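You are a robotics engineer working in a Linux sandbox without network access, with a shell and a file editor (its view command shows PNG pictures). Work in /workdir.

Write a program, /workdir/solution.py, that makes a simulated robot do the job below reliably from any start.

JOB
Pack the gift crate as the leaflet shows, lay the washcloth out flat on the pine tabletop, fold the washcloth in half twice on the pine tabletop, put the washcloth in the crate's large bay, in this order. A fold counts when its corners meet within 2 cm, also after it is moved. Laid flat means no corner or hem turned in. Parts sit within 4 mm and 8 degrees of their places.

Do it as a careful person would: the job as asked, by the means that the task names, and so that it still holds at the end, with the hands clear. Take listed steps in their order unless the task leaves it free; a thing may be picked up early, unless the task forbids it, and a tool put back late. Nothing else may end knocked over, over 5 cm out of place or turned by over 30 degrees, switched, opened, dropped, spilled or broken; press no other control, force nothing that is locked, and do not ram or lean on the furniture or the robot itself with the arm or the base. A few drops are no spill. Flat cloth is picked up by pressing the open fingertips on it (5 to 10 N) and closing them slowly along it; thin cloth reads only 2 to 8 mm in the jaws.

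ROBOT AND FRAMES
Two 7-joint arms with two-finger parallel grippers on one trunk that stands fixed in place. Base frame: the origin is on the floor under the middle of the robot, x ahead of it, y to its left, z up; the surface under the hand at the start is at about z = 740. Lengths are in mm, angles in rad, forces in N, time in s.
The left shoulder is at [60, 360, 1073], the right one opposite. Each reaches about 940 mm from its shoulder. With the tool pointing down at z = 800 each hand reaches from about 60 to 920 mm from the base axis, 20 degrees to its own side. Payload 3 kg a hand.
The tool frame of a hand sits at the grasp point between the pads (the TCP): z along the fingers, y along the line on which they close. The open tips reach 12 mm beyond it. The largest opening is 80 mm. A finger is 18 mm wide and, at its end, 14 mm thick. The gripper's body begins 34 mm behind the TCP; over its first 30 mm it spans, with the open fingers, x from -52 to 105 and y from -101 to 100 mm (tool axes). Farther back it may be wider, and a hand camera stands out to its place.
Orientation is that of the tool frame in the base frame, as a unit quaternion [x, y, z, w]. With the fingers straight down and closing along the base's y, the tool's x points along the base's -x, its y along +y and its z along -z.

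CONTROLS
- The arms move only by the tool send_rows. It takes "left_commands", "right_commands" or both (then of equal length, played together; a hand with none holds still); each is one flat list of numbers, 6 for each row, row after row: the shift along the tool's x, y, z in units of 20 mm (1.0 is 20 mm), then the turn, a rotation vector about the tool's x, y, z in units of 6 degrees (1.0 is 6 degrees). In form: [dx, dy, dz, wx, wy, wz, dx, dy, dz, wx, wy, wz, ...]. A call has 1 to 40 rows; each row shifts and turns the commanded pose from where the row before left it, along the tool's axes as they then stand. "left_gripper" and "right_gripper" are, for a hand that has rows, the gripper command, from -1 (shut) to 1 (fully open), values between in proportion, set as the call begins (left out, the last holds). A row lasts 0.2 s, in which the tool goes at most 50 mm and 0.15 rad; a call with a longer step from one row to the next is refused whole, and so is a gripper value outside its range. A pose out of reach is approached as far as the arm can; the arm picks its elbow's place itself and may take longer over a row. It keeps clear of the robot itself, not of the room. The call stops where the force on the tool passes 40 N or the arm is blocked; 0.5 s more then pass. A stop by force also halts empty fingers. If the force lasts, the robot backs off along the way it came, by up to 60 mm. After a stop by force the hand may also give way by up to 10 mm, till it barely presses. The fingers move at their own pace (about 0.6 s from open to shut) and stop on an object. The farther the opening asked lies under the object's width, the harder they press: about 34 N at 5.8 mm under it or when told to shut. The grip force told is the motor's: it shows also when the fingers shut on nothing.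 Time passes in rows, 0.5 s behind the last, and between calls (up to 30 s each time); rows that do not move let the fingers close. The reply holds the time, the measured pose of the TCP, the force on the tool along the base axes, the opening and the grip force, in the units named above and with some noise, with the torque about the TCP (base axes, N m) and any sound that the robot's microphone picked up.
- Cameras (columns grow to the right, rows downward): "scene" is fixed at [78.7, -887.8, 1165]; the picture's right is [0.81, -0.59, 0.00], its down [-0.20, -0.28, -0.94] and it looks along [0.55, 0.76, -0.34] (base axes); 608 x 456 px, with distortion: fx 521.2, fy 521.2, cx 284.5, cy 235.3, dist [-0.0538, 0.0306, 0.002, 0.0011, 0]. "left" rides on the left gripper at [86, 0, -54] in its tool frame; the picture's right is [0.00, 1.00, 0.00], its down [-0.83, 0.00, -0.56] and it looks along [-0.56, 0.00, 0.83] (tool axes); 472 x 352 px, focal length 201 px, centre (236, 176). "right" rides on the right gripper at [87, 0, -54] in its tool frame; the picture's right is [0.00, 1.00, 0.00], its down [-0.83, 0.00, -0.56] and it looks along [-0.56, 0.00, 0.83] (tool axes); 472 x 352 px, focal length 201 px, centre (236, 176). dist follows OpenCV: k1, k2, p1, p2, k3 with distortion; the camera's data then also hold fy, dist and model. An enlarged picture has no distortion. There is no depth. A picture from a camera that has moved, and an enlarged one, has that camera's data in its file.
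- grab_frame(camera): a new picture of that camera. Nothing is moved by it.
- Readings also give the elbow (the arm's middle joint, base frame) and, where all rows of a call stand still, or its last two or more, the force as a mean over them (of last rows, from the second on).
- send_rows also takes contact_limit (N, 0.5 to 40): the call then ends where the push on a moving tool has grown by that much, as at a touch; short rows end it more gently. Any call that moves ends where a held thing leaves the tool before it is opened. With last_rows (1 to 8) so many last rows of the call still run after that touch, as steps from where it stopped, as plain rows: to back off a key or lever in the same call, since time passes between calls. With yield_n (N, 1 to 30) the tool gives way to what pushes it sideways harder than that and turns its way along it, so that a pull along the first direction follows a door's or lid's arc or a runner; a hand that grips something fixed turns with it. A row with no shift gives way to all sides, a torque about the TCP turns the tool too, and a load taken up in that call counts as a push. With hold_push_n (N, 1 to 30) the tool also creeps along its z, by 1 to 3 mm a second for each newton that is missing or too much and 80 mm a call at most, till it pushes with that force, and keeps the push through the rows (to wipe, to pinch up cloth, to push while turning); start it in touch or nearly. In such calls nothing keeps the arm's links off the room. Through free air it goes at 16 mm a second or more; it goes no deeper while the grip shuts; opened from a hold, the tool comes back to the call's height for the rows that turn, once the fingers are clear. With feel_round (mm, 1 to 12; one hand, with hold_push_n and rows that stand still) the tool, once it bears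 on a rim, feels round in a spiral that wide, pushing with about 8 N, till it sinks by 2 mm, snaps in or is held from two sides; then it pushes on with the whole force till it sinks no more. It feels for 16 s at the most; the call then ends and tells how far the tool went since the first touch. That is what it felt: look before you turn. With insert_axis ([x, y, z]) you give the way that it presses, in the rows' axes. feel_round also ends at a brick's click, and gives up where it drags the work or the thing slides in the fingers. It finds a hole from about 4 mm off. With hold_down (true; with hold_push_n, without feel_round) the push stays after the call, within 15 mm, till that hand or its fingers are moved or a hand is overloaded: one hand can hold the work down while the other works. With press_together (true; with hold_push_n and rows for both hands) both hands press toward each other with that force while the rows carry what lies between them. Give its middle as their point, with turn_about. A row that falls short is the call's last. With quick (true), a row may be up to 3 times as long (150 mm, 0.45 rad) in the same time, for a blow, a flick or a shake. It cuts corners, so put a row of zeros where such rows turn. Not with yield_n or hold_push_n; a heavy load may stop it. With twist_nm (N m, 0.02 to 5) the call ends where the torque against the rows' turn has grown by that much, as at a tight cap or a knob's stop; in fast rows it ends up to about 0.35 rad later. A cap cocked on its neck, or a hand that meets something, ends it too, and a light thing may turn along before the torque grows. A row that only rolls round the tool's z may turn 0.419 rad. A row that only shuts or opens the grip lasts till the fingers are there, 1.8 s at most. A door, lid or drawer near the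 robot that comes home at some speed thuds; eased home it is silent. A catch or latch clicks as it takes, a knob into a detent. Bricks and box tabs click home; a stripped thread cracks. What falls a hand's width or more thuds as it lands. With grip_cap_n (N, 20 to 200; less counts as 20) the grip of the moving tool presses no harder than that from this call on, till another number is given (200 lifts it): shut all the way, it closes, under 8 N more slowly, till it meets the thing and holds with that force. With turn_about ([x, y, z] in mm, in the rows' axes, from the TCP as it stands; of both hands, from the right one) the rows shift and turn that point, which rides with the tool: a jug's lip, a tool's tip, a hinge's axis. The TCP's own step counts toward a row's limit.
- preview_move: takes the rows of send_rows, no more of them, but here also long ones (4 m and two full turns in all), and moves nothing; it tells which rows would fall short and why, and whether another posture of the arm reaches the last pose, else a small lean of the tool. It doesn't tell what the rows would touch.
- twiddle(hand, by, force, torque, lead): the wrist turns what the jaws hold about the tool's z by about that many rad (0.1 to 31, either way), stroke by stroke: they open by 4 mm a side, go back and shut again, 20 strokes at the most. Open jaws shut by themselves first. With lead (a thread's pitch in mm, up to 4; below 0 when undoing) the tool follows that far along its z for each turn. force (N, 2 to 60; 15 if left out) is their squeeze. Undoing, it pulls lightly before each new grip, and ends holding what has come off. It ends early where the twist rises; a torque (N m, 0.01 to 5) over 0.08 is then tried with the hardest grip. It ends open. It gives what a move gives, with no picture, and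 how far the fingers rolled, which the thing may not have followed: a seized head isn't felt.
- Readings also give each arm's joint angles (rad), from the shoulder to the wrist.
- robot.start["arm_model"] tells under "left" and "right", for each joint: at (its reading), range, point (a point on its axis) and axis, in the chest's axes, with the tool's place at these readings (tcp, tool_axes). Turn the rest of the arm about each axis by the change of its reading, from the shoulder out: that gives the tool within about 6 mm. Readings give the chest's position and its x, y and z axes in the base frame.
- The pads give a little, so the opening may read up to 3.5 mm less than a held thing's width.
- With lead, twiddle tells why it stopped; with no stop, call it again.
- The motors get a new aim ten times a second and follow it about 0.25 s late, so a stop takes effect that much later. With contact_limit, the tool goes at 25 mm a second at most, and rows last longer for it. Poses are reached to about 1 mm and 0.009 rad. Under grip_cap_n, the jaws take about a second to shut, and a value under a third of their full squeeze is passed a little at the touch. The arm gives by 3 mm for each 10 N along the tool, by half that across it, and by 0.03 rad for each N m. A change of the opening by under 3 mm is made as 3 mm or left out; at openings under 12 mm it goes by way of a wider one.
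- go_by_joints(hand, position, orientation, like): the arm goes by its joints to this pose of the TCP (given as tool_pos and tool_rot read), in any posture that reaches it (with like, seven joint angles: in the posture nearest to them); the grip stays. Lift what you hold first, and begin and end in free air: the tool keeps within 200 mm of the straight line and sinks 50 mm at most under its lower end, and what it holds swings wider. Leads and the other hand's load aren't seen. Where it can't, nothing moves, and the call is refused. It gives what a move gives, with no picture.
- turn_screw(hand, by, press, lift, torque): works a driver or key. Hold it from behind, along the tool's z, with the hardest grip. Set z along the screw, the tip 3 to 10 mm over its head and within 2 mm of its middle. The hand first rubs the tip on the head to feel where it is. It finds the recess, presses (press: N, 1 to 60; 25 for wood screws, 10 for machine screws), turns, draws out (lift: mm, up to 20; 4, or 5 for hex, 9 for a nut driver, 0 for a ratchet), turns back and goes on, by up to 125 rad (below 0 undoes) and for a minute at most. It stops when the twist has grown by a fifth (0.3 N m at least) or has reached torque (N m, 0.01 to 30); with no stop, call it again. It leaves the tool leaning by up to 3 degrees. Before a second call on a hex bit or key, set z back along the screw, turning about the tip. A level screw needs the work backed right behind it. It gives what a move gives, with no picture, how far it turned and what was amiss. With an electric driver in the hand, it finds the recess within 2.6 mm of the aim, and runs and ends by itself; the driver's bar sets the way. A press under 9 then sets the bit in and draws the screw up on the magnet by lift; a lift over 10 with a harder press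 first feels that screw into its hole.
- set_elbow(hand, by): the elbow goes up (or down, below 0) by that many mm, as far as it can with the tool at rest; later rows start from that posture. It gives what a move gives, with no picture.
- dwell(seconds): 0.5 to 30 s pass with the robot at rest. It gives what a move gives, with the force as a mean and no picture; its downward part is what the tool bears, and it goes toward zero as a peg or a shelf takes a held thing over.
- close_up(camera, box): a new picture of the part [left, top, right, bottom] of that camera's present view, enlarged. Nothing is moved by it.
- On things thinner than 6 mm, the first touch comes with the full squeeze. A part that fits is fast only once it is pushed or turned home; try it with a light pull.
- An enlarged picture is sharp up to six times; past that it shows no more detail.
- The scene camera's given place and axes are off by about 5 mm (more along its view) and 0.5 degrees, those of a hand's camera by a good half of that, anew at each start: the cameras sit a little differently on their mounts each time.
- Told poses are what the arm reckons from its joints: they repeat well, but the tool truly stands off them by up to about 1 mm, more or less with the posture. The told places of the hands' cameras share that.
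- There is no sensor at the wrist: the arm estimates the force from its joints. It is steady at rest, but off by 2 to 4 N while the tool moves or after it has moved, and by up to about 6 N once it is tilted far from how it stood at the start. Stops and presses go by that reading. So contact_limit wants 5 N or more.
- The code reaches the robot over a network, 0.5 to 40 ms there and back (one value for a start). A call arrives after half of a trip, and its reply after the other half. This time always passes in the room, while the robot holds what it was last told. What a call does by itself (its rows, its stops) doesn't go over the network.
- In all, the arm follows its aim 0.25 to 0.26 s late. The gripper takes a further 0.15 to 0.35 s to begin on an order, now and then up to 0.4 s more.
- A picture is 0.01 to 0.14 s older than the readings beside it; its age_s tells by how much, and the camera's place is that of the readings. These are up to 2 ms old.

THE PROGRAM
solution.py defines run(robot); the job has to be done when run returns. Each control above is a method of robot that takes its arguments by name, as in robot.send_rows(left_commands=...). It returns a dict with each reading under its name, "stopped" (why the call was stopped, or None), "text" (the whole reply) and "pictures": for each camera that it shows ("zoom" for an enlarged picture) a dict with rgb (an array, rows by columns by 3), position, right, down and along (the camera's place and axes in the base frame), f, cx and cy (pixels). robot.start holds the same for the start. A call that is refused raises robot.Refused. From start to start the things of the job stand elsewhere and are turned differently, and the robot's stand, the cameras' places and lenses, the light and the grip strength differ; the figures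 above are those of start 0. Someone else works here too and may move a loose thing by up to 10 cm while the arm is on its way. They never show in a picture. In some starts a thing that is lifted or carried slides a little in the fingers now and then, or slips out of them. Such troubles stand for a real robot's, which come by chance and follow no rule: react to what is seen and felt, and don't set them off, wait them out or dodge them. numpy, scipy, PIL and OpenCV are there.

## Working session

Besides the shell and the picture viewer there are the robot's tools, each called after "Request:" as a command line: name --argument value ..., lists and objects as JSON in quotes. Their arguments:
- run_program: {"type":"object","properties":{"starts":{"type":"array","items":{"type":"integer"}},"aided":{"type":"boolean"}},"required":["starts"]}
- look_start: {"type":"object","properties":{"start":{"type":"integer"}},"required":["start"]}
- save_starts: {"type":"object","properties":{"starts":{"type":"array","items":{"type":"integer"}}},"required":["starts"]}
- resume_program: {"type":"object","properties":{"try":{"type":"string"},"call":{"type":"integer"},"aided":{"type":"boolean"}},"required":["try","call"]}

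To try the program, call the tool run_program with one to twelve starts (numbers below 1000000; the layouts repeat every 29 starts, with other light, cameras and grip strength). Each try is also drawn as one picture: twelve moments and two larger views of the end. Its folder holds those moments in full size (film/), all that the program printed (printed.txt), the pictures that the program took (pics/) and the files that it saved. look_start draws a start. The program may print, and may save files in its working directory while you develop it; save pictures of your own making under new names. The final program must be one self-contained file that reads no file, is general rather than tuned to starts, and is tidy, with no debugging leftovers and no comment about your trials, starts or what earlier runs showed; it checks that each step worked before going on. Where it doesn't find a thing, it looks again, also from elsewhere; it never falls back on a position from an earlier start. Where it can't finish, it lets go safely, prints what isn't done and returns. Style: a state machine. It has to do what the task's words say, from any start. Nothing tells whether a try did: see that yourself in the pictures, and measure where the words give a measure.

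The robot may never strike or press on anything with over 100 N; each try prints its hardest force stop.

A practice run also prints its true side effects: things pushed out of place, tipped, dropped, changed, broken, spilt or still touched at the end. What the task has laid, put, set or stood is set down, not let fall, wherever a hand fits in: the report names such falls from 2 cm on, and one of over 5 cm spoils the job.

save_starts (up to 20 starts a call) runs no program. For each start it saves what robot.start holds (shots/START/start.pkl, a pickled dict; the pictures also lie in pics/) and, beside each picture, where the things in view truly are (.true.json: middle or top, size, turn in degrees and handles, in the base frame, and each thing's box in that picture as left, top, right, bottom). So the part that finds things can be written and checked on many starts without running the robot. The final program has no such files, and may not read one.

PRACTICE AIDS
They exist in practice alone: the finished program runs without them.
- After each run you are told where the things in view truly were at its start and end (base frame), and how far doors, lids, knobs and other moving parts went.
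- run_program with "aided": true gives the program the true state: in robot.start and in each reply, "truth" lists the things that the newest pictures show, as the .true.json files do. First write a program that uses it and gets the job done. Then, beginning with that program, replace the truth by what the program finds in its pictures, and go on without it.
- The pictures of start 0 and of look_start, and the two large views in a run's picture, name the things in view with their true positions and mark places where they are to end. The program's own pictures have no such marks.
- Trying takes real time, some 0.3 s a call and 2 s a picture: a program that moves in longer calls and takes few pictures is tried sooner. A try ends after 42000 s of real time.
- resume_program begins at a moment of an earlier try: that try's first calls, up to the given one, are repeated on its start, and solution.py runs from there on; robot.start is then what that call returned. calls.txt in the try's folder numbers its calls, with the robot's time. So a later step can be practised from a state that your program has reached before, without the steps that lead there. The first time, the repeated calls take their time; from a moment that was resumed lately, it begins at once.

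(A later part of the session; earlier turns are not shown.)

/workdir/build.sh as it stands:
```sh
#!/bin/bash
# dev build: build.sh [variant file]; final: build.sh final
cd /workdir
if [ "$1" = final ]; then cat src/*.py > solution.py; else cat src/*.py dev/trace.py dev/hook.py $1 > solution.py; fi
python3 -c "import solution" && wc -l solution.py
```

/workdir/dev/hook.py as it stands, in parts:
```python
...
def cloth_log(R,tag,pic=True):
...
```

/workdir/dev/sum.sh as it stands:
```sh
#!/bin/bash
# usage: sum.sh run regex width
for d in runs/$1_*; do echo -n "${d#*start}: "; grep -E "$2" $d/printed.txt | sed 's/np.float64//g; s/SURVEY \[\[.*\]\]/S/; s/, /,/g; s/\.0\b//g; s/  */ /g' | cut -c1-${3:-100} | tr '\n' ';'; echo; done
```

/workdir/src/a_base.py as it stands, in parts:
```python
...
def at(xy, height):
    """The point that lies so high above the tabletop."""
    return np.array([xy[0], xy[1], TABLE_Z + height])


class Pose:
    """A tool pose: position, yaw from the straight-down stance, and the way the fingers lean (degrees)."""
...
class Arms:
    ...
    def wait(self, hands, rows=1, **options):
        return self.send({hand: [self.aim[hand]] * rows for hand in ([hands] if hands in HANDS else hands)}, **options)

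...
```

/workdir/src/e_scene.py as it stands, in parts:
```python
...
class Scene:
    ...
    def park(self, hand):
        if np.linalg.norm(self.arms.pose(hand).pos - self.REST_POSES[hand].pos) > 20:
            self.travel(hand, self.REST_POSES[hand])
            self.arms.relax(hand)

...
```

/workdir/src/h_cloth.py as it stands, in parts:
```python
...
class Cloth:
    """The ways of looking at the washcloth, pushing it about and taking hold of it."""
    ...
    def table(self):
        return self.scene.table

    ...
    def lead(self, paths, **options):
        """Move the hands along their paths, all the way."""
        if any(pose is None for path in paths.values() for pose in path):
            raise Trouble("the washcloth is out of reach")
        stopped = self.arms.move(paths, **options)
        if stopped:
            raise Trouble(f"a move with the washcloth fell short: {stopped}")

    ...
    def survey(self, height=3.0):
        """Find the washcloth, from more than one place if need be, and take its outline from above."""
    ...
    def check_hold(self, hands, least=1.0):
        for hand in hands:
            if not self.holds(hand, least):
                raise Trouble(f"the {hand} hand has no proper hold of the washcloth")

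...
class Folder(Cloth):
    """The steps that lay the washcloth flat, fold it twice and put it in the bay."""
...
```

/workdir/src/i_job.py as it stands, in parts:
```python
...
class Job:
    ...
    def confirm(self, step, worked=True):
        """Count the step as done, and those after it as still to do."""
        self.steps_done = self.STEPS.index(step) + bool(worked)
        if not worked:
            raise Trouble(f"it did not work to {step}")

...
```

```bash
cd /workdir; sed -i 's/def is_handy(self, right, left, span=180.0)/def is_handy(self, right, left, span=200.0)/' src/h_cloth.py; cat > dev/v1.py <<'E'
def cloth_only(J):
    def skip():
        for p in J.scene.parts: p.packed=True
        J.confirm("pack the crate"); J.scene.park("right"); return J.spread
    skip.__name__='skip'; J.find_parts=skip
def fail_once(J,name):
    f=getattr(J,name); done=[]
    def g():
        r=f()
        if done: return r
        done.append(1); print('FORCED',name); J.shape=J.folder.survey(6.0); return J.shake_out
    g.__name__=name; setattr(J,name,g)
def time_limit(J,t):
    f=J.free_hands
    def free_hands(): return J.give_up if J.arms.now['time']>t else f()
    J.free_hands=free_hands
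def variant(J,n):
    cloth_only(J); time_limit(J,480)
    v={112:'A stow',131:'DR stow',73:'AR fold_twice',125:'D stow',58:'AR stow',117:'D stow',128:'DR stow',122:'A stow',121:'DR fold_once',118:'AR',124:'A fold_once',126:'DR stow'}[n].split(); print('VARIANT',v)
    if v[1:]: fail_once(J,v[1])
    if 'D' in v[0]: Folder.shake_yaw=lambda s,y:y+180 if y<-60 else y-180
    if 'R' in v[0]:
        Folder.FLIP_SHIFT=-1.0; gf=Cloth.grip_faces
        def g(s,x,n):
            gf(s,x,n)
            if n==4:
                s.lead({'left':[Pose(at((x,s.table.left+5),25),0,(0,-75)),Pose(at((x,s.table.left-15),42),0,(0,-45))]},step=15)
                s.arms.wait('left',2,gap=24); s.arms.wait('left',gap=0); s.check_hold(['left'],8.7); cloth_log(s.arms.robot,'REGRIP')
        Cloth.grip_faces=g
E
./build.sh dev/v1.py
```

```text
2050 solution.py
```

Request:
run_program --starts '[112,131,73,125,58,117,128,122,121,118,124,126]' --aided true

```text
start 112: the program ran to its end; ended at 570 s after 286 calls; force stops 1, the hardest at 40 N; side effects: none; picture: runs/022_start112/film.png
truly, at the start (base frame, mm): crate divider middle [707.0, -83.0, 771.0], turned 7.0 degrees; bubble bath bottle middle [780.0, -170.0, 782.0], turned 39.0 degrees; lip balm middle [724.0, -251.0, 769.0], turned -149.0 degrees; guest soap middle [528.0, -244.0, 760.0], turned -17.0 degrees; gift ball middle [632.0, -190.0, 765.0], turned 36.0 degrees; gift ball middle [714.0, -165.0, 765.0], turned -172.0 degrees; gift ball middle [522.0, -101.0, 765.0], turned 149.0 degrees; washcloth middle [696.0, 398.0, 757.0], its own corners [[725.0, 491.0, 743.0], [634.0, 425.0, 743.0], [693.0, 222.0, 743.0], [820.0, 410.0, 743.0]], 41% lying open; pine tabletop top [798.0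, 140.0, 740.0], turned -90.0 degrees; crate's large bay top [641.0, 75.0, 745.0], turned -90.0 degrees; divider rest middle [707.0, -83.0, 749.0], turned -83.0 degrees; pine gift crate middle [706.0, 75.0, 760.0], turned -90.0 degrees; leaflet middle [982.0, -50.0, 873.0], turned -90.0 degrees
truly, at the end (base frame, mm): crate divider middle [707.0, -83.0, 771.0], turned 7.0 degrees; bubble bath bottle middle [780.0, -170.0, 782.0], turned 39.0 degrees; lip balm middle [724.0, -251.0, 769.0], turned -149.0 degrees; guest soap middle [528.0, -244.0, 760.0], turned -17.0 degrees; gift ball middle [632.0, -190.0, 765.0], turned 36.0 degrees; gift ball middle [714.0, -165.0, 765.0], turned -172.0 degrees; gift ball middle [522.0, -101.0, 765.0], turned 149.0 degrees; washcloth middle [724.0, 370.0, 746.0], its own corners [[547.0, 408.0, 743.0], [723.0, 182.0, 758.0], [683.0, 305.0, 743.0], [787.0, 562.0, 745.0]], 68% lying open; pine tabletop top [798.0, 140.0, 740.0], turned -90.0 degrees; crate's large bay top [641.0, 75.0, 745.0], turned -90.0 degrees
truly, parts that move: light switch rocker turns from -7 (shut) to 7 (open) degrees: 7 at the start, 7 to 7 on the way, 7 at the end
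0.0] F[0.2,0.0,0.6] g60.1  TXT stops so far: 1,the hardest at 40 N
  #285 t567.6 R[1] [419.9,-560.2,1039.9] y20.0 l[0.0,0.0] F[-0.5,0.2,0.0] g60.1  TXT stops so far: 1,the hardest at 40 N
  #286 t569.7 L[6] [450.1,379.4,1060.9] y0.2 l[-14.1,-0.0] F[-1.6,2.0,-0.1] g60.1  TXT stops so far: 1,the hardest at 40 N
Not done: lay the washcloth flat, fold it once, fold it twice, put it in the bay
CPU 27

start 131: the program ran to its end; ended at 660 s after 319 calls; force stops 0; side effects: none; picture: runs/022_start131/film.png
truly, at the start (base frame, mm): crate divider middle [701.0, -72.0, 771.0], turned -6.0 degrees; bubble bath bottle middle [739.0, -204.0, 782.0], turned 50.0 degrees; lip balm middle [652.0, -136.0, 769.0], turned -178.0 degrees; guest soap middle [831.0, -220.0, 760.0], turned 45.0 degrees; gift ball middle [540.0, -236.0, 765.0], turned -83.0 degrees; gift ball middle [660.0, -221.0, 765.0], turned -6.0 degrees; gift ball middle [823.0, -139.0, 765.0], turned -85.0 degrees; washcloth middle [687.0, 403.0, 759.0], its own corners [[701.0, 491.0, 743.0], [626.0, 417.0, 743.0], [715.0, 227.0, 743.0], [791.0, 433.0, 744.0]], 37% lying open; pine tabletop top [798.0, 140.0, 740.0], turned -90.0 degrees; crate's large bay top [642.0, 75.0, 745.0], turned -90.0 degrees; divider rest middle [701.0, -72.0, 749.0], turned -96.0 degrees; pine gift crate middle [706.0, 75.0, 760.0], turned -90.0 degrees; leaflet middle [982.0, -50.0, 873.0], turned -90.0 degrees
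truly, at the end (base frame, mm): crate divider middle [701.0, -72.0, 771.0], turned -6.0 degrees; bubble bath bottle middle [739.0, -204.0, 782.0], turned 50.0 degrees; lip balm middle [652.0, -136.0, 769.0], turned -178.0 degrees; guest soap middle [831.0, -220.0, 760.0], turned 45.0 degrees; gift ball middle [540.0, -236.0, 765.0], turned -83.0 degrees; gift ball middle [660.0, -221.0, 765.0], turned -6.0 degrees; gift ball middle [823.0, -139.0, 765.0], turned -85.0 degrees; washcloth middle [757.0, 365.0, 756.0], its own corners [[625.0, 286.0, 744.0], [777.0, 340.0, 783.0], [772.0, 427.0, 743.0], [727.0, 364.0, 781.0]], 30% lying open; pine tabletop top [798.0, 140.0, 740.0], turned -90.0 degrees; crate's large bay top [642.0, 75.0, 745.0], turned -90.0 degrees
truly, parts that move: light switch rocker turns from -7 (shut) to 7 (open) degrees: 7 at the start, 7 to 7 on the way, 7 at the end
17 t656.8 L[2] [713.5,369.5,1087.0] y-0.1 l[-14.0,-0.1] F[0.4,0.1,-0.8] g59.7 R[2] [419.5,-560.1,1070.1] y20.0 l[0.0,-0.1] F[-1.8,-2.3,1.0] g60.0 
  #318 t657.6 R[1] [420.4,-560.1,1040.1] y20.0 l[0.0,-0.1] F[-0.7,-1.6,1.2] g60.0 
  #319 t659.5 L[6] [450.3,378.8,1059.7] y0.0 l[-14.0,0.2] F[0.4,1.5,-0.7] g59.7 
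Not done: lay the washcloth flat, fold it once, fold it twice, put it in the bay
CPU 30

start 73: the program ran to its end; ended at 527 s after 258 calls; force stops 0; side effects: none; picture: runs/022_start73/film.png
truly, at the start (base frame, mm): crate divider middle [701.0, -72.0, 771.0], turned -6.0 degrees; bubble bath bottle middle [739.0, -204.0, 782.0], turned 50.0 degrees; lip balm middle [652.0, -136.0, 769.0], turned -178.0 degrees; guest soap middle [831.0, -220.0, 760.0], turned 45.0 degrees; gift ball middle [540.0, -236.0, 765.0], turned -83.0 degrees; gift ball middle [660.0, -220.0, 765.0], turned -6.0 degrees; gift ball middle [823.0, -139.0, 765.0], turned -85.0 degrees; washcloth middle [686.0, 403.0, 759.0], its own corners [[700.0, 491.0, 743.0], [626.0, 417.0, 743.0], [715.0, 228.0, 743.0], [791.0, 433.0, 744.0]], 37% lying open; pine tabletop top [798.0, 140.0, 740.0], turned -90.0 degrees; crate's large bay top [641.0, 75.0, 745.0], turned -90.0 degrees; divider rest middle [701.0, -72.0, 749.0], turned -96.0 degrees
truly, at the end (base frame, mm): crate divider middle [701.0, -72.0, 771.0], turned -6.0 degrees; bubble bath bottle middle [739.0, -204.0, 782.0], turned 50.0 degrees; lip balm middle [652.0, -136.0, 769.0], turned -178.0 degrees; guest soap middle [831.0, -220.0, 760.0], turned 45.0 degrees; gift ball middle [540.0, -236.0, 765.0], turned -83.0 degrees; gift ball middle [660.0, -220.0, 765.0], turned -6.0 degrees; gift ball middle [823.0, -139.0, 765.0], turned -85.0 degrees; washcloth middle [729.0, 364.0, 748.0], its own corners [[630.0, 375.0, 743.0], [789.0, 550.0, 743.0], [566.0, 357.0, 743.0], [803.0, 182.0, 743.0]], 59% lying open; pine tabletop top [798.0, 140.0, 740.0], turned -90.0 degrees; crate's large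 bay top [641.0, 75.0, 745.0], turned -90.0 degrees
truly, parts that move: light switch rocker turns from -7 (shut) to 7 (open) degrees: 7 at the start, 7 to 7 on the way, 7 at the end
#256 t524.3 L[2] [710.9,369.6,1088.1] y-0.6 l[-13.7,0.2] F[0.4,-1.1,0.7] g60.0 R[2] [419.7,-560.2,1068.2] y20.0 l[-0.3,0.5] F[-0.8,0.9,-2.0] g60.0 
  #257 t525.0 R[1] [420.7,-560.1,1040.5] y20.1 l[0.1,0.2] F[0.4,0.5,-2.6] g60.0 
  #258 t527.1 L[6] [449.4,378.9,1061.1] y0.1 l[-14.1,-0.2] F[0.6,-0.2,0.2] g60.0 
Not done: lay the washcloth flat, fold it once, fold it twice, put it in the bay
CPU 25

start 125: the program ran to its end; ended at 362 s after 199 calls; force stops 0; side effects: none; picture: runs/022_start125/film.png
truly, at the start (base frame, mm): crate divider middle [622.0, -170.0, 771.0], turned 0.0 degrees; bubble bath bottle middle [630.0, -267.0, 782.0], turned -10.0 degrees; lip balm middle [794.0, -243.0, 769.0], turned -160.0 degrees; guest soap middle [676.0, -326.0, 760.0], turned 4.0 degrees; gift ball middle [519.0, -344.0, 765.0], turned -90.0 degrees; gift ball middle [717.0, -262.0, 765.0], turned -46.0 degrees; gift ball middle [535.0, -274.0, 765.0], turned 160.0 degrees; washcloth middle [608.0, 291.0, 759.0], its own corners [[622.0, 378.0, 743.0], [547.0, 304.0, 743.0], [641.0, 116.0, 743.0], [710.0, 320.0, 744.0]], 37% lying open; pine tabletop top [748.0, 40.0, 740.0], turned -90.0 degrees; crate's large bay top [592.0, -25.0, 745.0], turned -90.0 degrees; pine gift crate middle [656.0, -25.0, 760.0], turned -90.0 degrees; divider rest middle [622.0, -170.0, 749.0], turned -90.0 degrees
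truly, at the end (base frame, mm): crate divider middle [622.0, -167.0, 771.0], turned 0.0 degrees; bubble bath bottle middle [630.0, -267.0, 782.0], turned -10.0 degrees; lip balm middle [794.0, -243.0, 769.0], turned -160.0 degrees; guest soap middle [676.0, -326.0, 760.0], turned 4.0 degrees; gift ball middle [519.0, -344.0, 765.0], turned -90.0 degrees; gift ball middle [717.0, -262.0, 765.0], turned -46.0 degrees; gift ball middle [535.0, -274.0, 765.0], turned 160.0 degrees; washcloth middle [590.0, -31.0, 758.0], its own corners [[517.0, 41.0, 762.0], [524.0, 41.0, 756.0], [523.0, 42.0, 750.0], [534.0, 40.0, 767.0]], 28% lying open; pine tabletop top [748.0, 40.0, 740.0], turned -90.0 degrees; crate's large bay top [592.0, -27.0, 745.0], turned -90.0 degrees
R[3] [419.5,-560.2,1070.0] y19.7 l[0.1,0.1] F[-0.5,1.6,0.8] g60.5 
        cloth [[517,41,762],[524,41,756],[523,42,750],[534,40,767]] 0.28 777.0 
  #198 t358.8 R[1] [420.2,-560.1,1039.8] y20.1 l[0.1,0.1] F[-0.3,0.7,2.5] g60.5 
  #199 t362.2 L[13] [451.3,380.6,1059.6] y-0.1 l[-14.0,0.1] F[0.7,-1.6,1.3] g59.8 
Not done: lay the washcloth flat, fold it once, fold it twice, put it in the bay
CPU 19

start 58: the program ran to its end; ended at 358 s after 196 calls; force stops 0; side effects: none; picture: runs/022_start58/film.png
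truly, at the start (base frame, mm): crate divider middle [552.0, -238.0, 771.0], turned -4.0 degrees; bubble bath bottle middle [559.0, -401.0, 782.0], turned -49.0 degrees; lip balm middle [371.0, -346.0, 769.0], turned 141.0 degrees; guest soap middle [638.0, -341.0, 760.0], turned -145.0 degrees; gift ball middle [451.0, -398.0, 765.0], turned 143.0 degrees; gift ball middle [539.0, -325.0, 765.0], turned 0.0 degrees; gift ball middle [400.0, -239.0, 765.0], turned -77.0 degrees; washcloth middle [616.0, 261.0, 759.0], its own corners [[591.0, 371.0, 743.0], [555.0, 265.0, 743.0], [688.0, 100.0, 743.0], [717.0, 313.0, 744.0]], 35% lying open; pine tabletop top [648.0, -10.0, 740.0], turned -90.0 degrees; crate's large bay top [492.0, -75.0, 745.0], turned -90.0 degrees; divider rest middle [552.0, -238.0, 749.0], turned -94.0 degrees; pine gift crate middle [556.0, -75.0, 760.0], turned -90.0 degrees; leaflet middle [832.0, -200.0, 873.0], turned -90.0 degrees
truly, at the end (base frame, mm): crate divider middle [552.0, -240.0, 771.0], turned -4.0 degrees; bubble bath bottle middle [559.0, -401.0, 782.0], turned -49.0 degrees; lip balm middle [371.0, -346.0, 769.0], turned 141.0 degrees; guest soap middle [638.0, -341.0, 760.0], turned -145.0 degrees; gift ball middle [451.0, -398.0, 765.0], turned 143.0 degrees; gift ball middle [539.0, -325.0, 765.0], turned 0.0 degrees; gift ball middle [400.0, -239.0, 765.0], turned -77.0 degrees; washcloth middle [487.0, -76.0, 760.0], its own corners [[417.0, -8.0, 760.0], [419.0, -2.0, 755.0], [420.0, -4.0, 749.0], [419.0, -19.0, 767.0]], 27% lying open; pine tabletop top [648.0, -10.0, 740.0], turned -90.0 degrees; crate's large bay top [492.0, -75.0, 745.0], turned -90.0 degrees
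truly, parts that move: light switch rocker turns from -7 (shut) to 7 (open) degrees: 7 at the start, 7 to 7 on the way, 7 at the end
4 t354.0 L[3] [489.0,-91.3,899.5] y-89.8 l[0.1,-0.1] F[-0.6,0.8,0.5] g59.5 R[3] [420.4,-560.3,1069.7] y20.0 l[0.2,0.0] F[-0.7,-1.4,-0.7] g59.8 
  #195 t354.7 R[1] [419.9,-560.5,1039.8] y20.0 l[-0.0,0.1] F[1.3,-2.4,-0.1] g59.8 
  #196 t358.1 L[13] [451.3,379.7,1060.7] y0.0 l[-14.0,-0.1] F[-1.2,-0.3,1.0] g59.5 
Not done: lay the washcloth flat, fold it once, fold it twice, put it in the bay
CPU 17

start 117: the program ran to its end; ended at 552 s after 285 calls; force stops 0; side effects: none; picture: runs/022_start117/film.png
truly, at the start (base frame, mm): crate divider middle [414.0, -280.0, 771.0], turned -5.0 degrees; bubble bath bottle middle [516.0, -386.0, 782.0], turned 3.0 degrees; lip balm middle [576.0, -344.0, 769.0], turned 27.0 degrees; guest soap middle [610.0, -295.0, 760.0], turned -12.0 degrees; gift ball middle [362.0, -450.0, 765.0], turned -147.0 degrees; gift ball middle [578.0, -425.0, 765.0], turned -75.0 degrees; gift ball middle [360.0, -369.0, 765.0], turned -42.0 degrees; washcloth middle [561.0, 172.0, 758.0], its own corners [[558.0, 283.0, 743.0], [501.0, 186.0, 743.0], [591.0, 1.0, 743.0], [675.0, 207.0, 744.0]], 37% lying open; pine tabletop top [598.0, -60.0, 740.0], turned -90.0 degrees; crate's large bay top [442.0, -125.0, 745.0], turned -90.0 degrees; divider rest middle [414.0, -280.0, 749.0], turned -95.0 degrees; leaflet middle [782.0, -250.0, 873.0], turned -90.0 degrees; pine gift crate middle [506.0, -125.0, 760.0], turned -90.0 degrees; light switch rocker middle [884.0, -430.0, 1193.0], turned to 7.0 degrees (shut -7.0, open 7.0)
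truly, at the end (base frame, mm): crate divider middle [414.0, -280.0, 771.0], turned -5.0 degrees; bubble bath bottle middle [516.0, -386.0, 782.0], turned 3.0 degrees; lip balm middle [576.0, -344.0, 769.0], turned 27.0 degrees; guest soap middle [610.0, -295.0, 760.0], turned -12.0 degrees; gift ball middle [362.0, -450.0, 765.0], turned -147.0 degrees; gift ball middle [578.0, -425.0, 765.0], turned -75.0 degrees; gift ball middle [360.0, -369.0, 765.0], turned -42.0 degrees; washcloth middle [714.0, 152.0, 748.0], its own corners [[542.0, 202.0, 744.0], [794.0, 337.0, 758.0], [672.0, 81.0, 755.0], [655.0, 26.0, 749.0]], 64% lying open; pine tabletop top [598.0, -60.0, 740.0], turned -90.0 degrees; crate's large bay top [442.0, -125.0, 745.0], turned -90.0 degrees; divider rest middle [414.0, -280.0, 749.0], turned -95.0 degrees
truly, parts that move: light switch rocker turns from -7 (shut) to 7 (open) degrees: 7 at the start, 7 to 7 on the way, 7 at the end
83 t549.9 L[2] [509.4,172.0,1088.0] y-0.1 l[-13.8,0.2] F[0.5,-1.0,1.5] g59.5 R[2] [419.6,-559.5,1072.2] y19.8 l[-0.5,0.3] F[-1.9,-0.8,-0.3] g60.1 
  #284 t550.6 R[1] [420.2,-559.7,1040.7] y20.4 l[0.2,0.2] F[0.6,-0.6,-0.1] g60.1 
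  #285 t552.2 L[5] [450.5,379.9,1060.0] y-0.3 l[-14.1,0.0] F[1.1,-0.1,1.7] g59.5 
Not done: lay the washcloth flat, fold it once, fold it twice, put it in the bay
CPU 22

start 128: the program ran to its end; ended at 640 s after 321 calls; force stops 0; side effects: none; picture: runs/022_start128/film.png
truly, at the start (base frame, mm): crate divider middle [568.0, -225.0, 771.0], turned -1.0 degrees; bubble bath bottle middle [624.0, -306.0, 782.0], turned 64.0 degrees; lip balm middle [700.0, -259.0, 769.0], turned 155.0 degrees; guest soap middle [643.0, -392.0, 760.0], turned -131.0 degrees; gift ball middle [394.0, -367.0, 765.0], turned -89.0 degrees; gift ball middle [505.0, -313.0, 765.0], turned -57.0 degrees; gift ball middle [410.0, -291.0, 765.0], turned -54.0 degrees; washcloth middle [515.0, 276.0, 759.0], its own corners [[533.0, 366.0, 743.0], [453.0, 290.0, 743.0], [540.0, 103.0, 743.0], [623.0, 309.0, 745.0]], 36% lying open; pine tabletop top [648.0, -10.0, 740.0], turned -90.0 degrees; crate's large bay top [492.0, -75.0, 745.0], turned -90.0 degrees; divider rest middle [568.0, -225.0, 749.0], turned -91.0 degrees; pine gift crate middle [556.0, -75.0, 760.0], turned -90.0 degrees; leaflet middle [832.0, -200.0, 873.0], turned -90.0 degrees; light switch rocker middle [934.0, -380.0, 1193.0], turned to 7.0 degrees (shut -7.0, open 7.0)
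truly, at the end (base frame, mm): crate divider middle [569.0, -224.0, 771.0], turned -1.0 degrees; bubble bath bottle middle [624.0, -306.0, 782.0], turned 64.0 degrees; lip balm middle [700.0, -259.0, 769.0], turned 155.0 degrees; guest soap middle [643.0, -392.0, 760.0], turned -131.0 degrees; gift ball middle [394.0, -367.0, 765.0], turned -89.0 degrees; gift ball middle [505.0, -313.0, 765.0], turned -57.0 degrees; gift ball middle [410.0, -291.0, 765.0], turned -54.0 degrees; washcloth middle [493.0, -79.0, 759.0], its own corners [[430.0, -7.0, 749.0], [426.0, -3.0, 755.0], [419.0, -10.0, 760.0], [424.0, -18.0, 766.0]], 26% lying open; pine tabletop top [648.0, -10.0, 740.0], turned -90.0 degrees; crate's large bay top [492.0, -75.0, 745.0], turned -90.0 degrees
truly, parts that move: light switch rocker turns from -7 (shut) to 7 (open) degrees: 7 at the start, 7 to 7 on the way, 7 at the end
53, 312, 248]}
  crate [555.5 -74.9   0.    0. ] 0.29
  #319 close_up {'camera': 'left', 'box': [81, 0, 387, 212]}
INBAY 0.25 [146. 149. 143. 157.] [ 1. 10. 10.  8.] True
  #320 close_up {'camera': 'scene', 'box': [176, 231, 292, 318]}
BAY [[-4,4,6],[-11,-3,11],[-6,-11,17]] max 15 top 44.0
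  #321 t640.0 L[11] [449.9,379.1,1059.4] y0.0 l[-14.0,0.2] F[-0.6,-1.1,-1.1] g79.8 
The job is done.
CPU 26

start 122: the program ran to its end; ended at 599 s after 291 calls; force stops 1, the hardest at 40 N; side effects: none; picture: runs/022_start122/film.png
truly, at the start (base frame, mm): crate divider middle [588.0, -225.0, 771.0], turned 2.0 degrees; bubble bath bottle middle [566.0, -405.0, 782.0], turned -175.0 degrees; lip balm middle [635.0, -278.0, 769.0], turned -152.0 degrees; guest soap middle [719.0, -307.0, 760.0], turned -4.0 degrees; gift ball middle [554.0, -333.0, 765.0], turned 156.0 degrees; gift ball middle [734.0, -370.0, 765.0], turned -154.0 degrees; gift ball middle [448.0, -305.0, 765.0], turned -110.0 degrees; washcloth middle [593.0, 240.0, 759.0], its own corners [[577.0, 329.0, 743.0], [529.0, 234.0, 743.0], [681.0, 88.0, 743.0], [686.0, 300.0, 743.0]], 36% lying open; pine tabletop top [698.0, -10.0, 740.0], turned -90.0 degrees; crate's large bay top [542.0, -75.0, 745.0], turned -90.0 degrees; pine gift crate middle [606.0, -75.0, 760.0], turned -90.0 degrees
truly, at the end (base frame, mm): crate divider middle [589.0, -226.0, 771.0], turned 2.0 degrees; bubble bath bottle middle [566.0, -405.0, 782.0], turned -175.0 degrees; lip balm middle [635.0, -278.0, 769.0], turned -152.0 degrees; guest soap middle [719.0, -307.0, 760.0], turned -4.0 degrees; gift ball middle [554.0, -333.0, 765.0], turned 156.0 degrees; gift ball middle [734.0, -370.0, 765.0], turned -154.0 degrees; gift ball middle [448.0, -305.0, 765.0], turned -110.0 degrees; washcloth middle [713.0, 235.0, 748.0], its own corners [[777.0, 107.0, 748.0], [633.0, 75.0, 743.0], [554.0, 356.0, 744.0], [759.0, 376.0, 761.0]], 72% lying open; pine tabletop top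 [698.0, -10.0, 740.0], turned -90.0 degrees; crate's large bay top [542.0, -76.0, 745.0], turned -90.0 degrees
.2] F[-0.6,1.5,0.6] g60.0  TXT stops so far: 1,the hardest at 40 N
  #290 t597.5 R[1] [420.2,-560.3,1040.1] y20.0 l[0.2,0.2] F[-1.2,1.6,0.1] g60.0  TXT stops so far: 1,the hardest at 40 N
  #291 t599.2 L[6] [448.6,379.4,1060.3] y0.2 l[-13.9,0.1] F[-1.4,-0.3,-0.1] g59.8  TXT stops so far: 1,the hardest at 40 N
Not done: lay the washcloth flat, fold it once, fold it twice, put it in the bay
CPU 23

start 121: the program ran to its end; ended at 605 s after 308 calls; force stops 0; side effects: none; picture: runs/022_start121/film.png
truly, at the start (base frame, mm): crate divider middle [604.0, -137.0, 771.0], turned -4.0 degrees; bubble bath bottle middle [545.0, -300.0, 782.0], turned 22.0 degrees; lip balm middle [567.0, -235.0, 769.0], turned -47.0 degrees; guest soap middle [626.0, -233.0, 760.0], turned -128.0 degrees; gift ball middle [450.0, -268.0, 765.0], turned 36.0 degrees; gift ball middle [732.0, -239.0, 765.0], turned 100.0 degrees; gift ball middle [444.0, -142.0, 765.0], turned 90.0 degrees; washcloth middle [586.0, 372.0, 759.0], its own corners [[573.0, 469.0, 744.0], [524.0, 377.0, 743.0], [639.0, 209.0, 743.0], [686.0, 432.0, 747.0]], 36% lying open; pine tabletop top [698.0, 90.0, 740.0], turned -90.0 degrees; crate's large bay top [541.0, 25.0, 745.0], turned -90.0 degrees; pine gift crate middle [606.0, 25.0, 760.0], turned -90.0 degrees; divider rest middle [604.0, -137.0, 749.0], turned -94.0 degrees; light switch rocker middle [984.0, -280.0, 1193.0], turned to 7.0 degrees (shut -7.0, open 7.0); leaflet middle [882.0, -100.0, 873.0], turned -90.0 degrees
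truly, at the end (base frame, mm): crate divider middle [605.0, -135.0, 771.0], turned -4.0 degrees; bubble bath bottle middle [545.0, -300.0, 782.0], turned 22.0 degrees; lip balm middle [567.0, -235.0, 769.0], turned -47.0 degrees; guest soap middle [626.0, -233.0, 760.0], turned -128.0 degrees; gift ball middle [450.0, -268.0, 765.0], turned 36.0 degrees; gift ball middle [732.0, -239.0, 765.0], turned 100.0 degrees; gift ball middle [444.0, -142.0, 765.0], turned 90.0 degrees; washcloth middle [544.0, 23.0, 759.0], its own corners [[467.0, 84.0, 760.0], [479.0, 95.0, 755.0], [477.0, 94.0, 749.0], [474.0, 81.0, 766.0]], 26% lying open; pine tabletop top [698.0, 90.0, 740.0], turned -90.0 degrees; crate's large bay top [541.0, 25.0, 745.0], turned -90.0 degrees
truly, parts that move: light switch rocker turns from -7 (shut) to 7 (open) degrees: 7 at the start, 7 to 7 on the way, 7 at the end
151, 312, 246]}
  crate [605.4  26.5   0.1   0. ] 0.29
  #306 close_up {'camera': 'left', 'box': [83, 0, 386, 210]}
INBAY 0.25 [137. 148. 150. 156.] [ 1.  6.  4. 12.] True
  #307 close_up {'camera': 'scene', 'box': [190, 172, 336, 282]}
BAY [[2,1,6],[-10,-10,11],[-3,-13,17]] max 16 top 43.0
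  #308 t605.0 L[9] [449.7,380.4,1060.2] y-0.1 l[-14.1,-0.1] F[-0.7,0.0,1.1] g79.7 
The job is done.
CPU 30

start 118: the program ran to its end; ended at 253 s after 127 calls; force stops 0; side effects: none; picture: runs/022_start118/film.png
truly, at the start (base frame, mm): crate divider middle [647.0, -170.0, 771.0], turned 1.0 degrees; bubble bath bottle middle [792.0, -260.0, 782.0], turned 146.0 degrees; lip balm middle [718.0, -333.0, 769.0], turned 89.0 degrees; guest soap middle [709.0, -268.0, 760.0], turned 25.0 degrees; gift ball middle [494.0, -235.0, 765.0], turned -117.0 degrees; gift ball middle [583.0, -364.0, 765.0], turned -78.0 degrees; gift ball middle [509.0, -315.0, 765.0], turned 4.0 degrees; washcloth middle [645.0, 304.0, 759.0], its own corners [[634.0, 399.0, 743.0], [580.0, 305.0, 743.0], [721.0, 145.0, 743.0], [745.0, 359.0, 746.0]], 37% lying open; pine tabletop top [748.0, 40.0, 740.0], turned -90.0 degrees; crate's large bay top [592.0, -25.0, 745.0], turned -90.0 degrees; pine gift crate middle [656.0, -25.0, 760.0], turned -90.0 degrees
truly, at the end (base frame, mm): crate divider middle [647.0, -167.0, 771.0], turned 1.0 degrees; bubble bath bottle middle [792.0, -260.0, 782.0], turned 146.0 degrees; lip balm middle [718.0, -333.0, 769.0], turned 89.0 degrees; guest soap middle [709.0, -268.0, 760.0], turned 25.0 degrees; gift ball middle [494.0, -235.0, 765.0], turned -117.0 degrees; gift ball middle [583.0, -364.0, 765.0], turned -78.0 degrees; gift ball middle [509.0, -315.0, 765.0], turned 4.0 degrees; washcloth middle [593.0, -30.0, 759.0], its own corners [[531.0, 37.0, 761.0], [523.0, 44.0, 757.0], [522.0, 44.0, 751.0], [531.0, 33.0, 767.0]], 26% lying open; pine tabletop top [748.0, 40.0, 740.0], turned -90.0 degrees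; crate's large bay top [592.0, -26.0, 745.0], turned -90.0 degrees
truly, parts that move: light switch rocker turns from -7 (shut) to 7 (open) degrees: 7 at the start, 7 to 7 on the way, 7 at the end
6, 150, 310, 245]}
  crate [655.6 -23.3   0.2   0. ] 0.33
  #125 close_up {'camera': 'left', 'box': [80, 0, 384, 209]}
INBAY 0.25 [146. 151. 142. 156.] [14.  6.  1.  3.] True
  #126 close_up {'camera': 'scene', 'box': [216, 168, 361, 277]}
BAY [[1,0,6],[9,-7,10],[9,-11,16]] max 14 top 43.0
  #127 t253.3 L[10] [449.7,380.1,1060.0] y0.1 l[-13.9,-0.0] F[-1.5,-1.0,1.2] g79.5 
The job is done.
CPU 15

start 124: the program ran to its end; ended at 584 s after 263 calls; force stops 0; side effects: none; picture: runs/022_start124/film.png
truly, at the start (base frame, mm): crate divider middle [578.0, -180.0, 771.0], turned -9.0 degrees; bubble bath bottle middle [554.0, -353.0, 782.0], turned -114.0 degrees; lip balm middle [723.0, -159.0, 769.0], turned -63.0 degrees; guest soap middle [643.0, -287.0, 760.0], turned 142.0 degrees; gift ball middle [741.0, -301.0, 765.0], turned -163.0 degrees; gift ball middle [554.0, -285.0, 765.0], turned -175.0 degrees; gift ball middle [453.0, -286.0, 765.0], turned 162.0 degrees; washcloth middle [683.0, 290.0, 759.0], its own corners [[698.0, 384.0, 743.0], [621.0, 304.0, 743.0], [711.0, 113.0, 743.0], [789.0, 320.0, 745.0]], 37% lying open; pine tabletop top [748.0, 40.0, 740.0], turned -90.0 degrees; crate's large bay top [592.0, -25.0, 745.0], turned -90.0 degrees; divider rest middle [578.0, -180.0, 749.0], turned -99.0 degrees; pine gift crate middle [656.0, -25.0, 760.0], turned -90.0 degrees
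truly, at the end (base frame, mm): crate divider middle [578.0, -180.0, 771.0], turned -9.0 degrees; bubble bath bottle middle [554.0, -353.0, 782.0], turned -114.0 degrees; lip balm middle [723.0, -159.0, 769.0], turned -63.0 degrees; guest soap middle [643.0, -287.0, 760.0], turned 142.0 degrees; gift ball middle [741.0, -301.0, 765.0], turned -163.0 degrees; gift ball middle [554.0, -285.0, 765.0], turned -175.0 degrees; gift ball middle [453.0, -286.0, 765.0], turned 162.0 degrees; washcloth middle [707.0, 282.0, 745.0], its own corners [[536.0, 183.0, 743.0], [631.0, 460.0, 744.0], [735.0, 394.0, 743.0], [764.0, 111.0, 743.0]], 80% lying open; pine tabletop top [748.0, 40.0, 740.0], turned -90.0 degrees; crate's large bay top [592.0, -25.0, 745.0], turned -90.0 degrees
truly, parts that move: light switch rocker turns from -7 (shut) to 7 (open) degrees: 7 at the start, 7 to 7 on the way, 7 at the end
 t581.1 L[2] [658.8,270.4,1086.0] y-0.1 l[-13.8,-0.1] F[-0.5,-0.8,-0.8] g60.1 R[2] [418.6,-559.4,1068.7] y20.4 l[-0.1,-0.4] F[1.0,-0.4,-1.5] g60.1 
  #262 t581.9 R[1] [419.9,-558.9,1041.1] y19.8 l[0.2,0.0] F[1.1,0.1,1.1] g60.1 
  #263 t583.7 L[6] [450.2,379.2,1060.4] y-0.1 l[-13.9,-0.2] F[1.4,0.6,-0.2] g60.1 
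Not done: lay the washcloth flat, fold it once, fold it twice, put it in the bay
CPU 25

start 126: the program ran to its end; ended at 634 s after 302 calls; force stops 0; side effects: none; picture: runs/022_start126/film.png
truly, at the start (base frame, mm): crate divider middle [581.0, -177.0, 771.0], turned -2.0 degrees; bubble bath bottle middle [695.0, -345.0, 782.0], turned 84.0 degrees; lip balm middle [737.0, -166.0, 769.0], turned -31.0 degrees; guest soap middle [575.0, -342.0, 760.0], turned 121.0 degrees; gift ball middle [487.0, -269.0, 765.0], turned 138.0 degrees; gift ball middle [619.0, -262.0, 765.0], turned -113.0 degrees; gift ball middle [435.0, -188.0, 765.0], turned -128.0 degrees; washcloth middle [620.0, 304.0, 760.0], its own corners [[668.0, 399.0, 743.0], [573.0, 339.0, 743.0], [583.0, 138.0, 743.0], [733.0, 281.0, 744.0]], 36% lying open; pine tabletop top [698.0, 40.0, 740.0], turned -90.0 degrees; crate's large bay top [542.0, -25.0, 745.0], turned -90.0 degrees; divider rest middle [581.0, -177.0, 749.0], turned -92.0 degrees; pine gift crate middle [606.0, -25.0, 760.0], turned -90.0 degrees; leaflet middle [882.0, -150.0, 873.0], turned -90.0 degrees
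truly, at the end (base frame, mm): crate divider middle [581.0, -175.0, 771.0], turned -1.0 degrees; bubble bath bottle middle [695.0, -345.0, 782.0], turned 84.0 degrees; lip balm middle [737.0, -166.0, 769.0], turned -31.0 degrees; guest soap middle [575.0, -342.0, 760.0], turned 121.0 degrees; gift ball middle [487.0, -269.0, 765.0], turned 138.0 degrees; gift ball middle [619.0, -262.0, 765.0], turned -113.0 degrees; gift ball middle [435.0, -188.0, 765.0], turned -128.0 degrees; washcloth middle [536.0, -28.0, 759.0], its own corners [[474.0, 38.0, 769.0], [468.0, 46.0, 766.0], [477.0, 49.0, 755.0], [476.0, 49.0, 749.0]], 27% lying open; pine tabletop top [698.0, 40.0, 740.0], turned -90.0 degrees; crate's large bay top [541.0, -25.0, 745.0], turned -90.0 degrees
truly, parts that move: light switch rocker turns from -7 (shut) to 7 (open) degrees: 7 at the start, 7 to 7 on the way, 7 at the end
[156, 153, 311, 248]}
  crate [605.7 -25.1   0.3   0. ] 0.26
  #300 close_up {'camera': 'left', 'box': [81, 0, 386, 212]}
INBAY 0.25 [148. 149. 141. 149.] [1. 5. 6. 3.] True
  #301 close_up {'camera': 'scene', 'box': [120, 228, 299, 362]}
BAY [[1,0,6],[-8,-3,17],[-2,-11,20]] max 11 top 47.0
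  #302 t634.0 L[10] [450.8,379.5,1059.2] y0.1 l[-14.0,0.1] F[0.2,-0.9,-0.3] g79.6 
The job is done.
CPU 24
```

```bash
cd /workdir; dev/sum.sh 022 '^(VARIANT|FLAT|FOLD|TWIST|REGRIP|BAY|FORCED|CRASH|[a-z_]+: )' 62 | sed 's/it did not work to/NO/g; s/the washcloth//g; s/a move with  fell short//g; s/has no proper hold of/nohold/g; s/spread: NO lay  flat/x/g'
```

```text
112: VARIANT ['A','stow'];FLAT 1 11;FOLD1 [-5,-1,6] [-2,-1,6] top 42;fold_once: NO fold it once;shake_out: the left hand nohold ;FLAT 0.5 35;x;spread: the hands cannot both get at the hem;FLAT 0.68 23;x;
117: VARIANT ['D','stow'];FLAT 1 11;FOLD1 [-6,0,6] [-9,-2,5] top 42;FOLD2 [[-7,0,6],[-11,-2,12],[-2,-2,17]] max 11 top 40;stow: 's corner is not where it should be;TWIST [[0,8,7],[16,14,10],[19,7,21]] max 21 top 38;BAY [[0,0,6],[14,-4,12],[13,-15,18]] max 20 top 53;stow: NO put it in the bay;shake_out: the left hand nohold ;FLAT 0.47 44;x;spread: the hands cannot both get at the hem;spread: the hands cannot both get at the hem;FLAT 0.64 31;x;
118: VARIANT ['AR'];FLAT 1 11;FOLD1 [-4,7,3] [-2,1,6] top 22;FOLD2 [[-4,4,4],[-1,3,9],[3,-1,15]] max 9 top 34;TWIST [[4,4,7],[14,8,12],[12,5,20]] max 16 top 32;REGRIP [[3,-2,8],[14,-5,17],[18,-16,26]] max 24 top 63;BAY [[1,0,6],[9,-7,10],[9,-11,16]] max 14 top 43;
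121: VARIANT ['DR','fold_once'];FLAT 1 10;FOLD1 [-3,5,6] [-3,0,6] top 22;FORCED fold_once;FLAT 0.65 40;x;FLAT 0.88 17;x;FLAT 1 7;FOLD1 [-4,2,6] [-4,0,5] top 23;FOLD2 [[-3,2,6],[-1,-8,12],[2,-2,18]] max 10 top 39;TWIST [[2,4,5],[-7,4,13],[-1,1,20]] max 9 top 36;REGRIP [[1,0,7],[-11,-9,17],[-1,-17,25]] max 17 top 58;BAY [[2,1,6],[-10,-10,11],[-3,-13,17]] max 16 top 43;
122: VARIANT ['A','stow'];spread: : stopped in row 7;spread: the hands cannot both get at the hem;FLAT 0.73 28;x;FLAT 1 16;FOLD1 [2,5,18] [-5,-1,13] top 29;FOLD2 [[-1,0,7],[-3,-4,13],[3,0,21]] max 7 top 37;TWIST [[-1,3,9],[6,11,9],[9,6,21]] max 13 top 35;BAY [[0,1,10],[6,3,13],[8,-8,20]] max 12 top 47;FORCED stow;FLAT 0.72 37;x;
124: VARIANT ['A','fold_once'];FLAT 0.99 10;FOLD1 [-4,6,4] [-1,2,6] top 25;FORCED fold_once;FLAT 0.4 47;x;FLAT 0.5 27;x;FLAT 0.8 21;x;
125: VARIANT ['D','stow'];FLAT 0.97 9;FOLD1 [-4,4,5] [-1,2,6] top 26;FOLD2 [[-3,3,5],[-9,-5,11],[-8,9,17]] max 14 top 31;TWIST [[2,4,7],[-5,12,10],[11,13,16]] max 17 top 27;BAY [[1,-1,6],[-6,-1,12],[11,-2,17]] max 17 top 37;FORCED stow;shake_out: the left hand nohold ;shake_out: the left hand nohold ;shake_out: the left hand nohold ;shake_out: the left hand nohold ;shake_out: the left hand nohold ;shake_out: the left hand nohold ;shake_out: the left hand nohold ;
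126: VARIANT ['DR','stow'];FLAT 1 12;FOLD1 [-3,9,5] [-3,2,6] top 20;FOLD2 [[-1,4,6],[2,-12,11],[-3,7,18]] max 20 top 35;TWIST [[4,3,8],[-10,2,15],[8,6,20]] max 18 top 28;REGRIP [[3,-3,6],[-10,-6,9],[10,-16,22]] max 22 top 62;BAY [[1,-1,6],[-14,-14,9],[4,-12,16]] max 20 top 36;FORCED stow;shake_out: the left hand nohold ;shake_out: the left hand nohold ;shake_out: the left hand nohold ;shake_out: the left hand nohold ;shake_out: the left hand nohold ;FLAT 1 7;FOLD1 [-1,2,6] [-3,2,5] top 30;FOLD2 [[-1,2,6],[0,-9,16],[3,-3,20]] max 11 top 34;TWIST [[2,2,6],[-8,4,19],[0,2,23]] max 10 top 31;REGRIP [[-1,-4,10],[-11,-10,19],[-1,-21,29]] max 21 top 62;BAY [[1,0,6],[-8,-3,17],[-2,-11,20]] max 11 top 47;
128: VARIANT ['DR','stow'];FLAT 1 9;FOLD1 [-10,6,6] [-9,-1,5] top 21;FOLD2 [[-8,4,6],[-7,-1,12],[-2,8,18]] max 10 top 38;TWIST [[4,8,3],[-1,9,9],[10,4,17]] max 12 top 37;REGRIP [[2,2,11],[0,-6,23],[12,-13,23]] max 18 top 58;BAY [[-1,0,6],[-4,-4,12],[6,-12,18]] max 14 top 39;FORCED stow;shake_out: the left hand nohold ;FLAT 0.58 39;x;FLAT 0.71 36;x;FLAT 1 9;FOLD1 [-9,0,7] [-9,-1,5] top 22;FOLD2 [[-10,-3,6],[-9,-10,11],[1,-6,17]] max 13 top 36;TWIST [[-3,10,7],[-9,10,12],[-5,1,20]] max 13 top 37;REGRIP [[-5,5,11],[-13,0,18],[-6,-22,36]] max 27 top 61;BAY [[-4,4,6],[-11,-3,11],[-6,-11,17]] max 15 top 44;
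131: VARIANT ['DR','stow'];FLAT 1 13;FOLD1 [-8,2,5] [-2,-1,6] top 42;fold_once: NO fold it once;spread: the left hand nohold ;shake_out: the left hand nohold ;shake_out: the left hand nohold ;spread: the hands cannot both get at the hem;FLAT 0.44 43;x;FLAT 0.3 43;x;
58: VARIANT ['AR','stow'];FLAT 0.99 9;FOLD1 [-8,2,4] [-9,-2,4] top 20;FOLD2 [[-8,1,5],[-8,-1,11],[1,-2,18]] max 9 top 47;TWIST [[1,7,2],[0,11,13],[2,3,22]] max 11 top 48;REGRIP [[-1,4,9],[-1,-15,35],[4,-24,35]] max 28 top 62;BAY [[-1,2,6],[-3,-4,11],[-2,-15,18]] max 17 top 54;FORCED stow;shake_out: the left hand nohold ;shake_out: the left hand nohold ;shake_out: the left hand nohold ;shake_out: the left hand nohold ;shake_out: the left hand nohold ;shake_out: the left hand nohold ;shake_out: the left hand nohold ;
73: VARIANT ['AR','fold_twice'];FLAT 1 13;FOLD1 [-6,2,6] [-1,-1,6] top 49;fold_once: NO fold it once;FLAT 0.45 36;x;spread: the hands cannot both get at the hem;FLAT 0.59 29;x;
```

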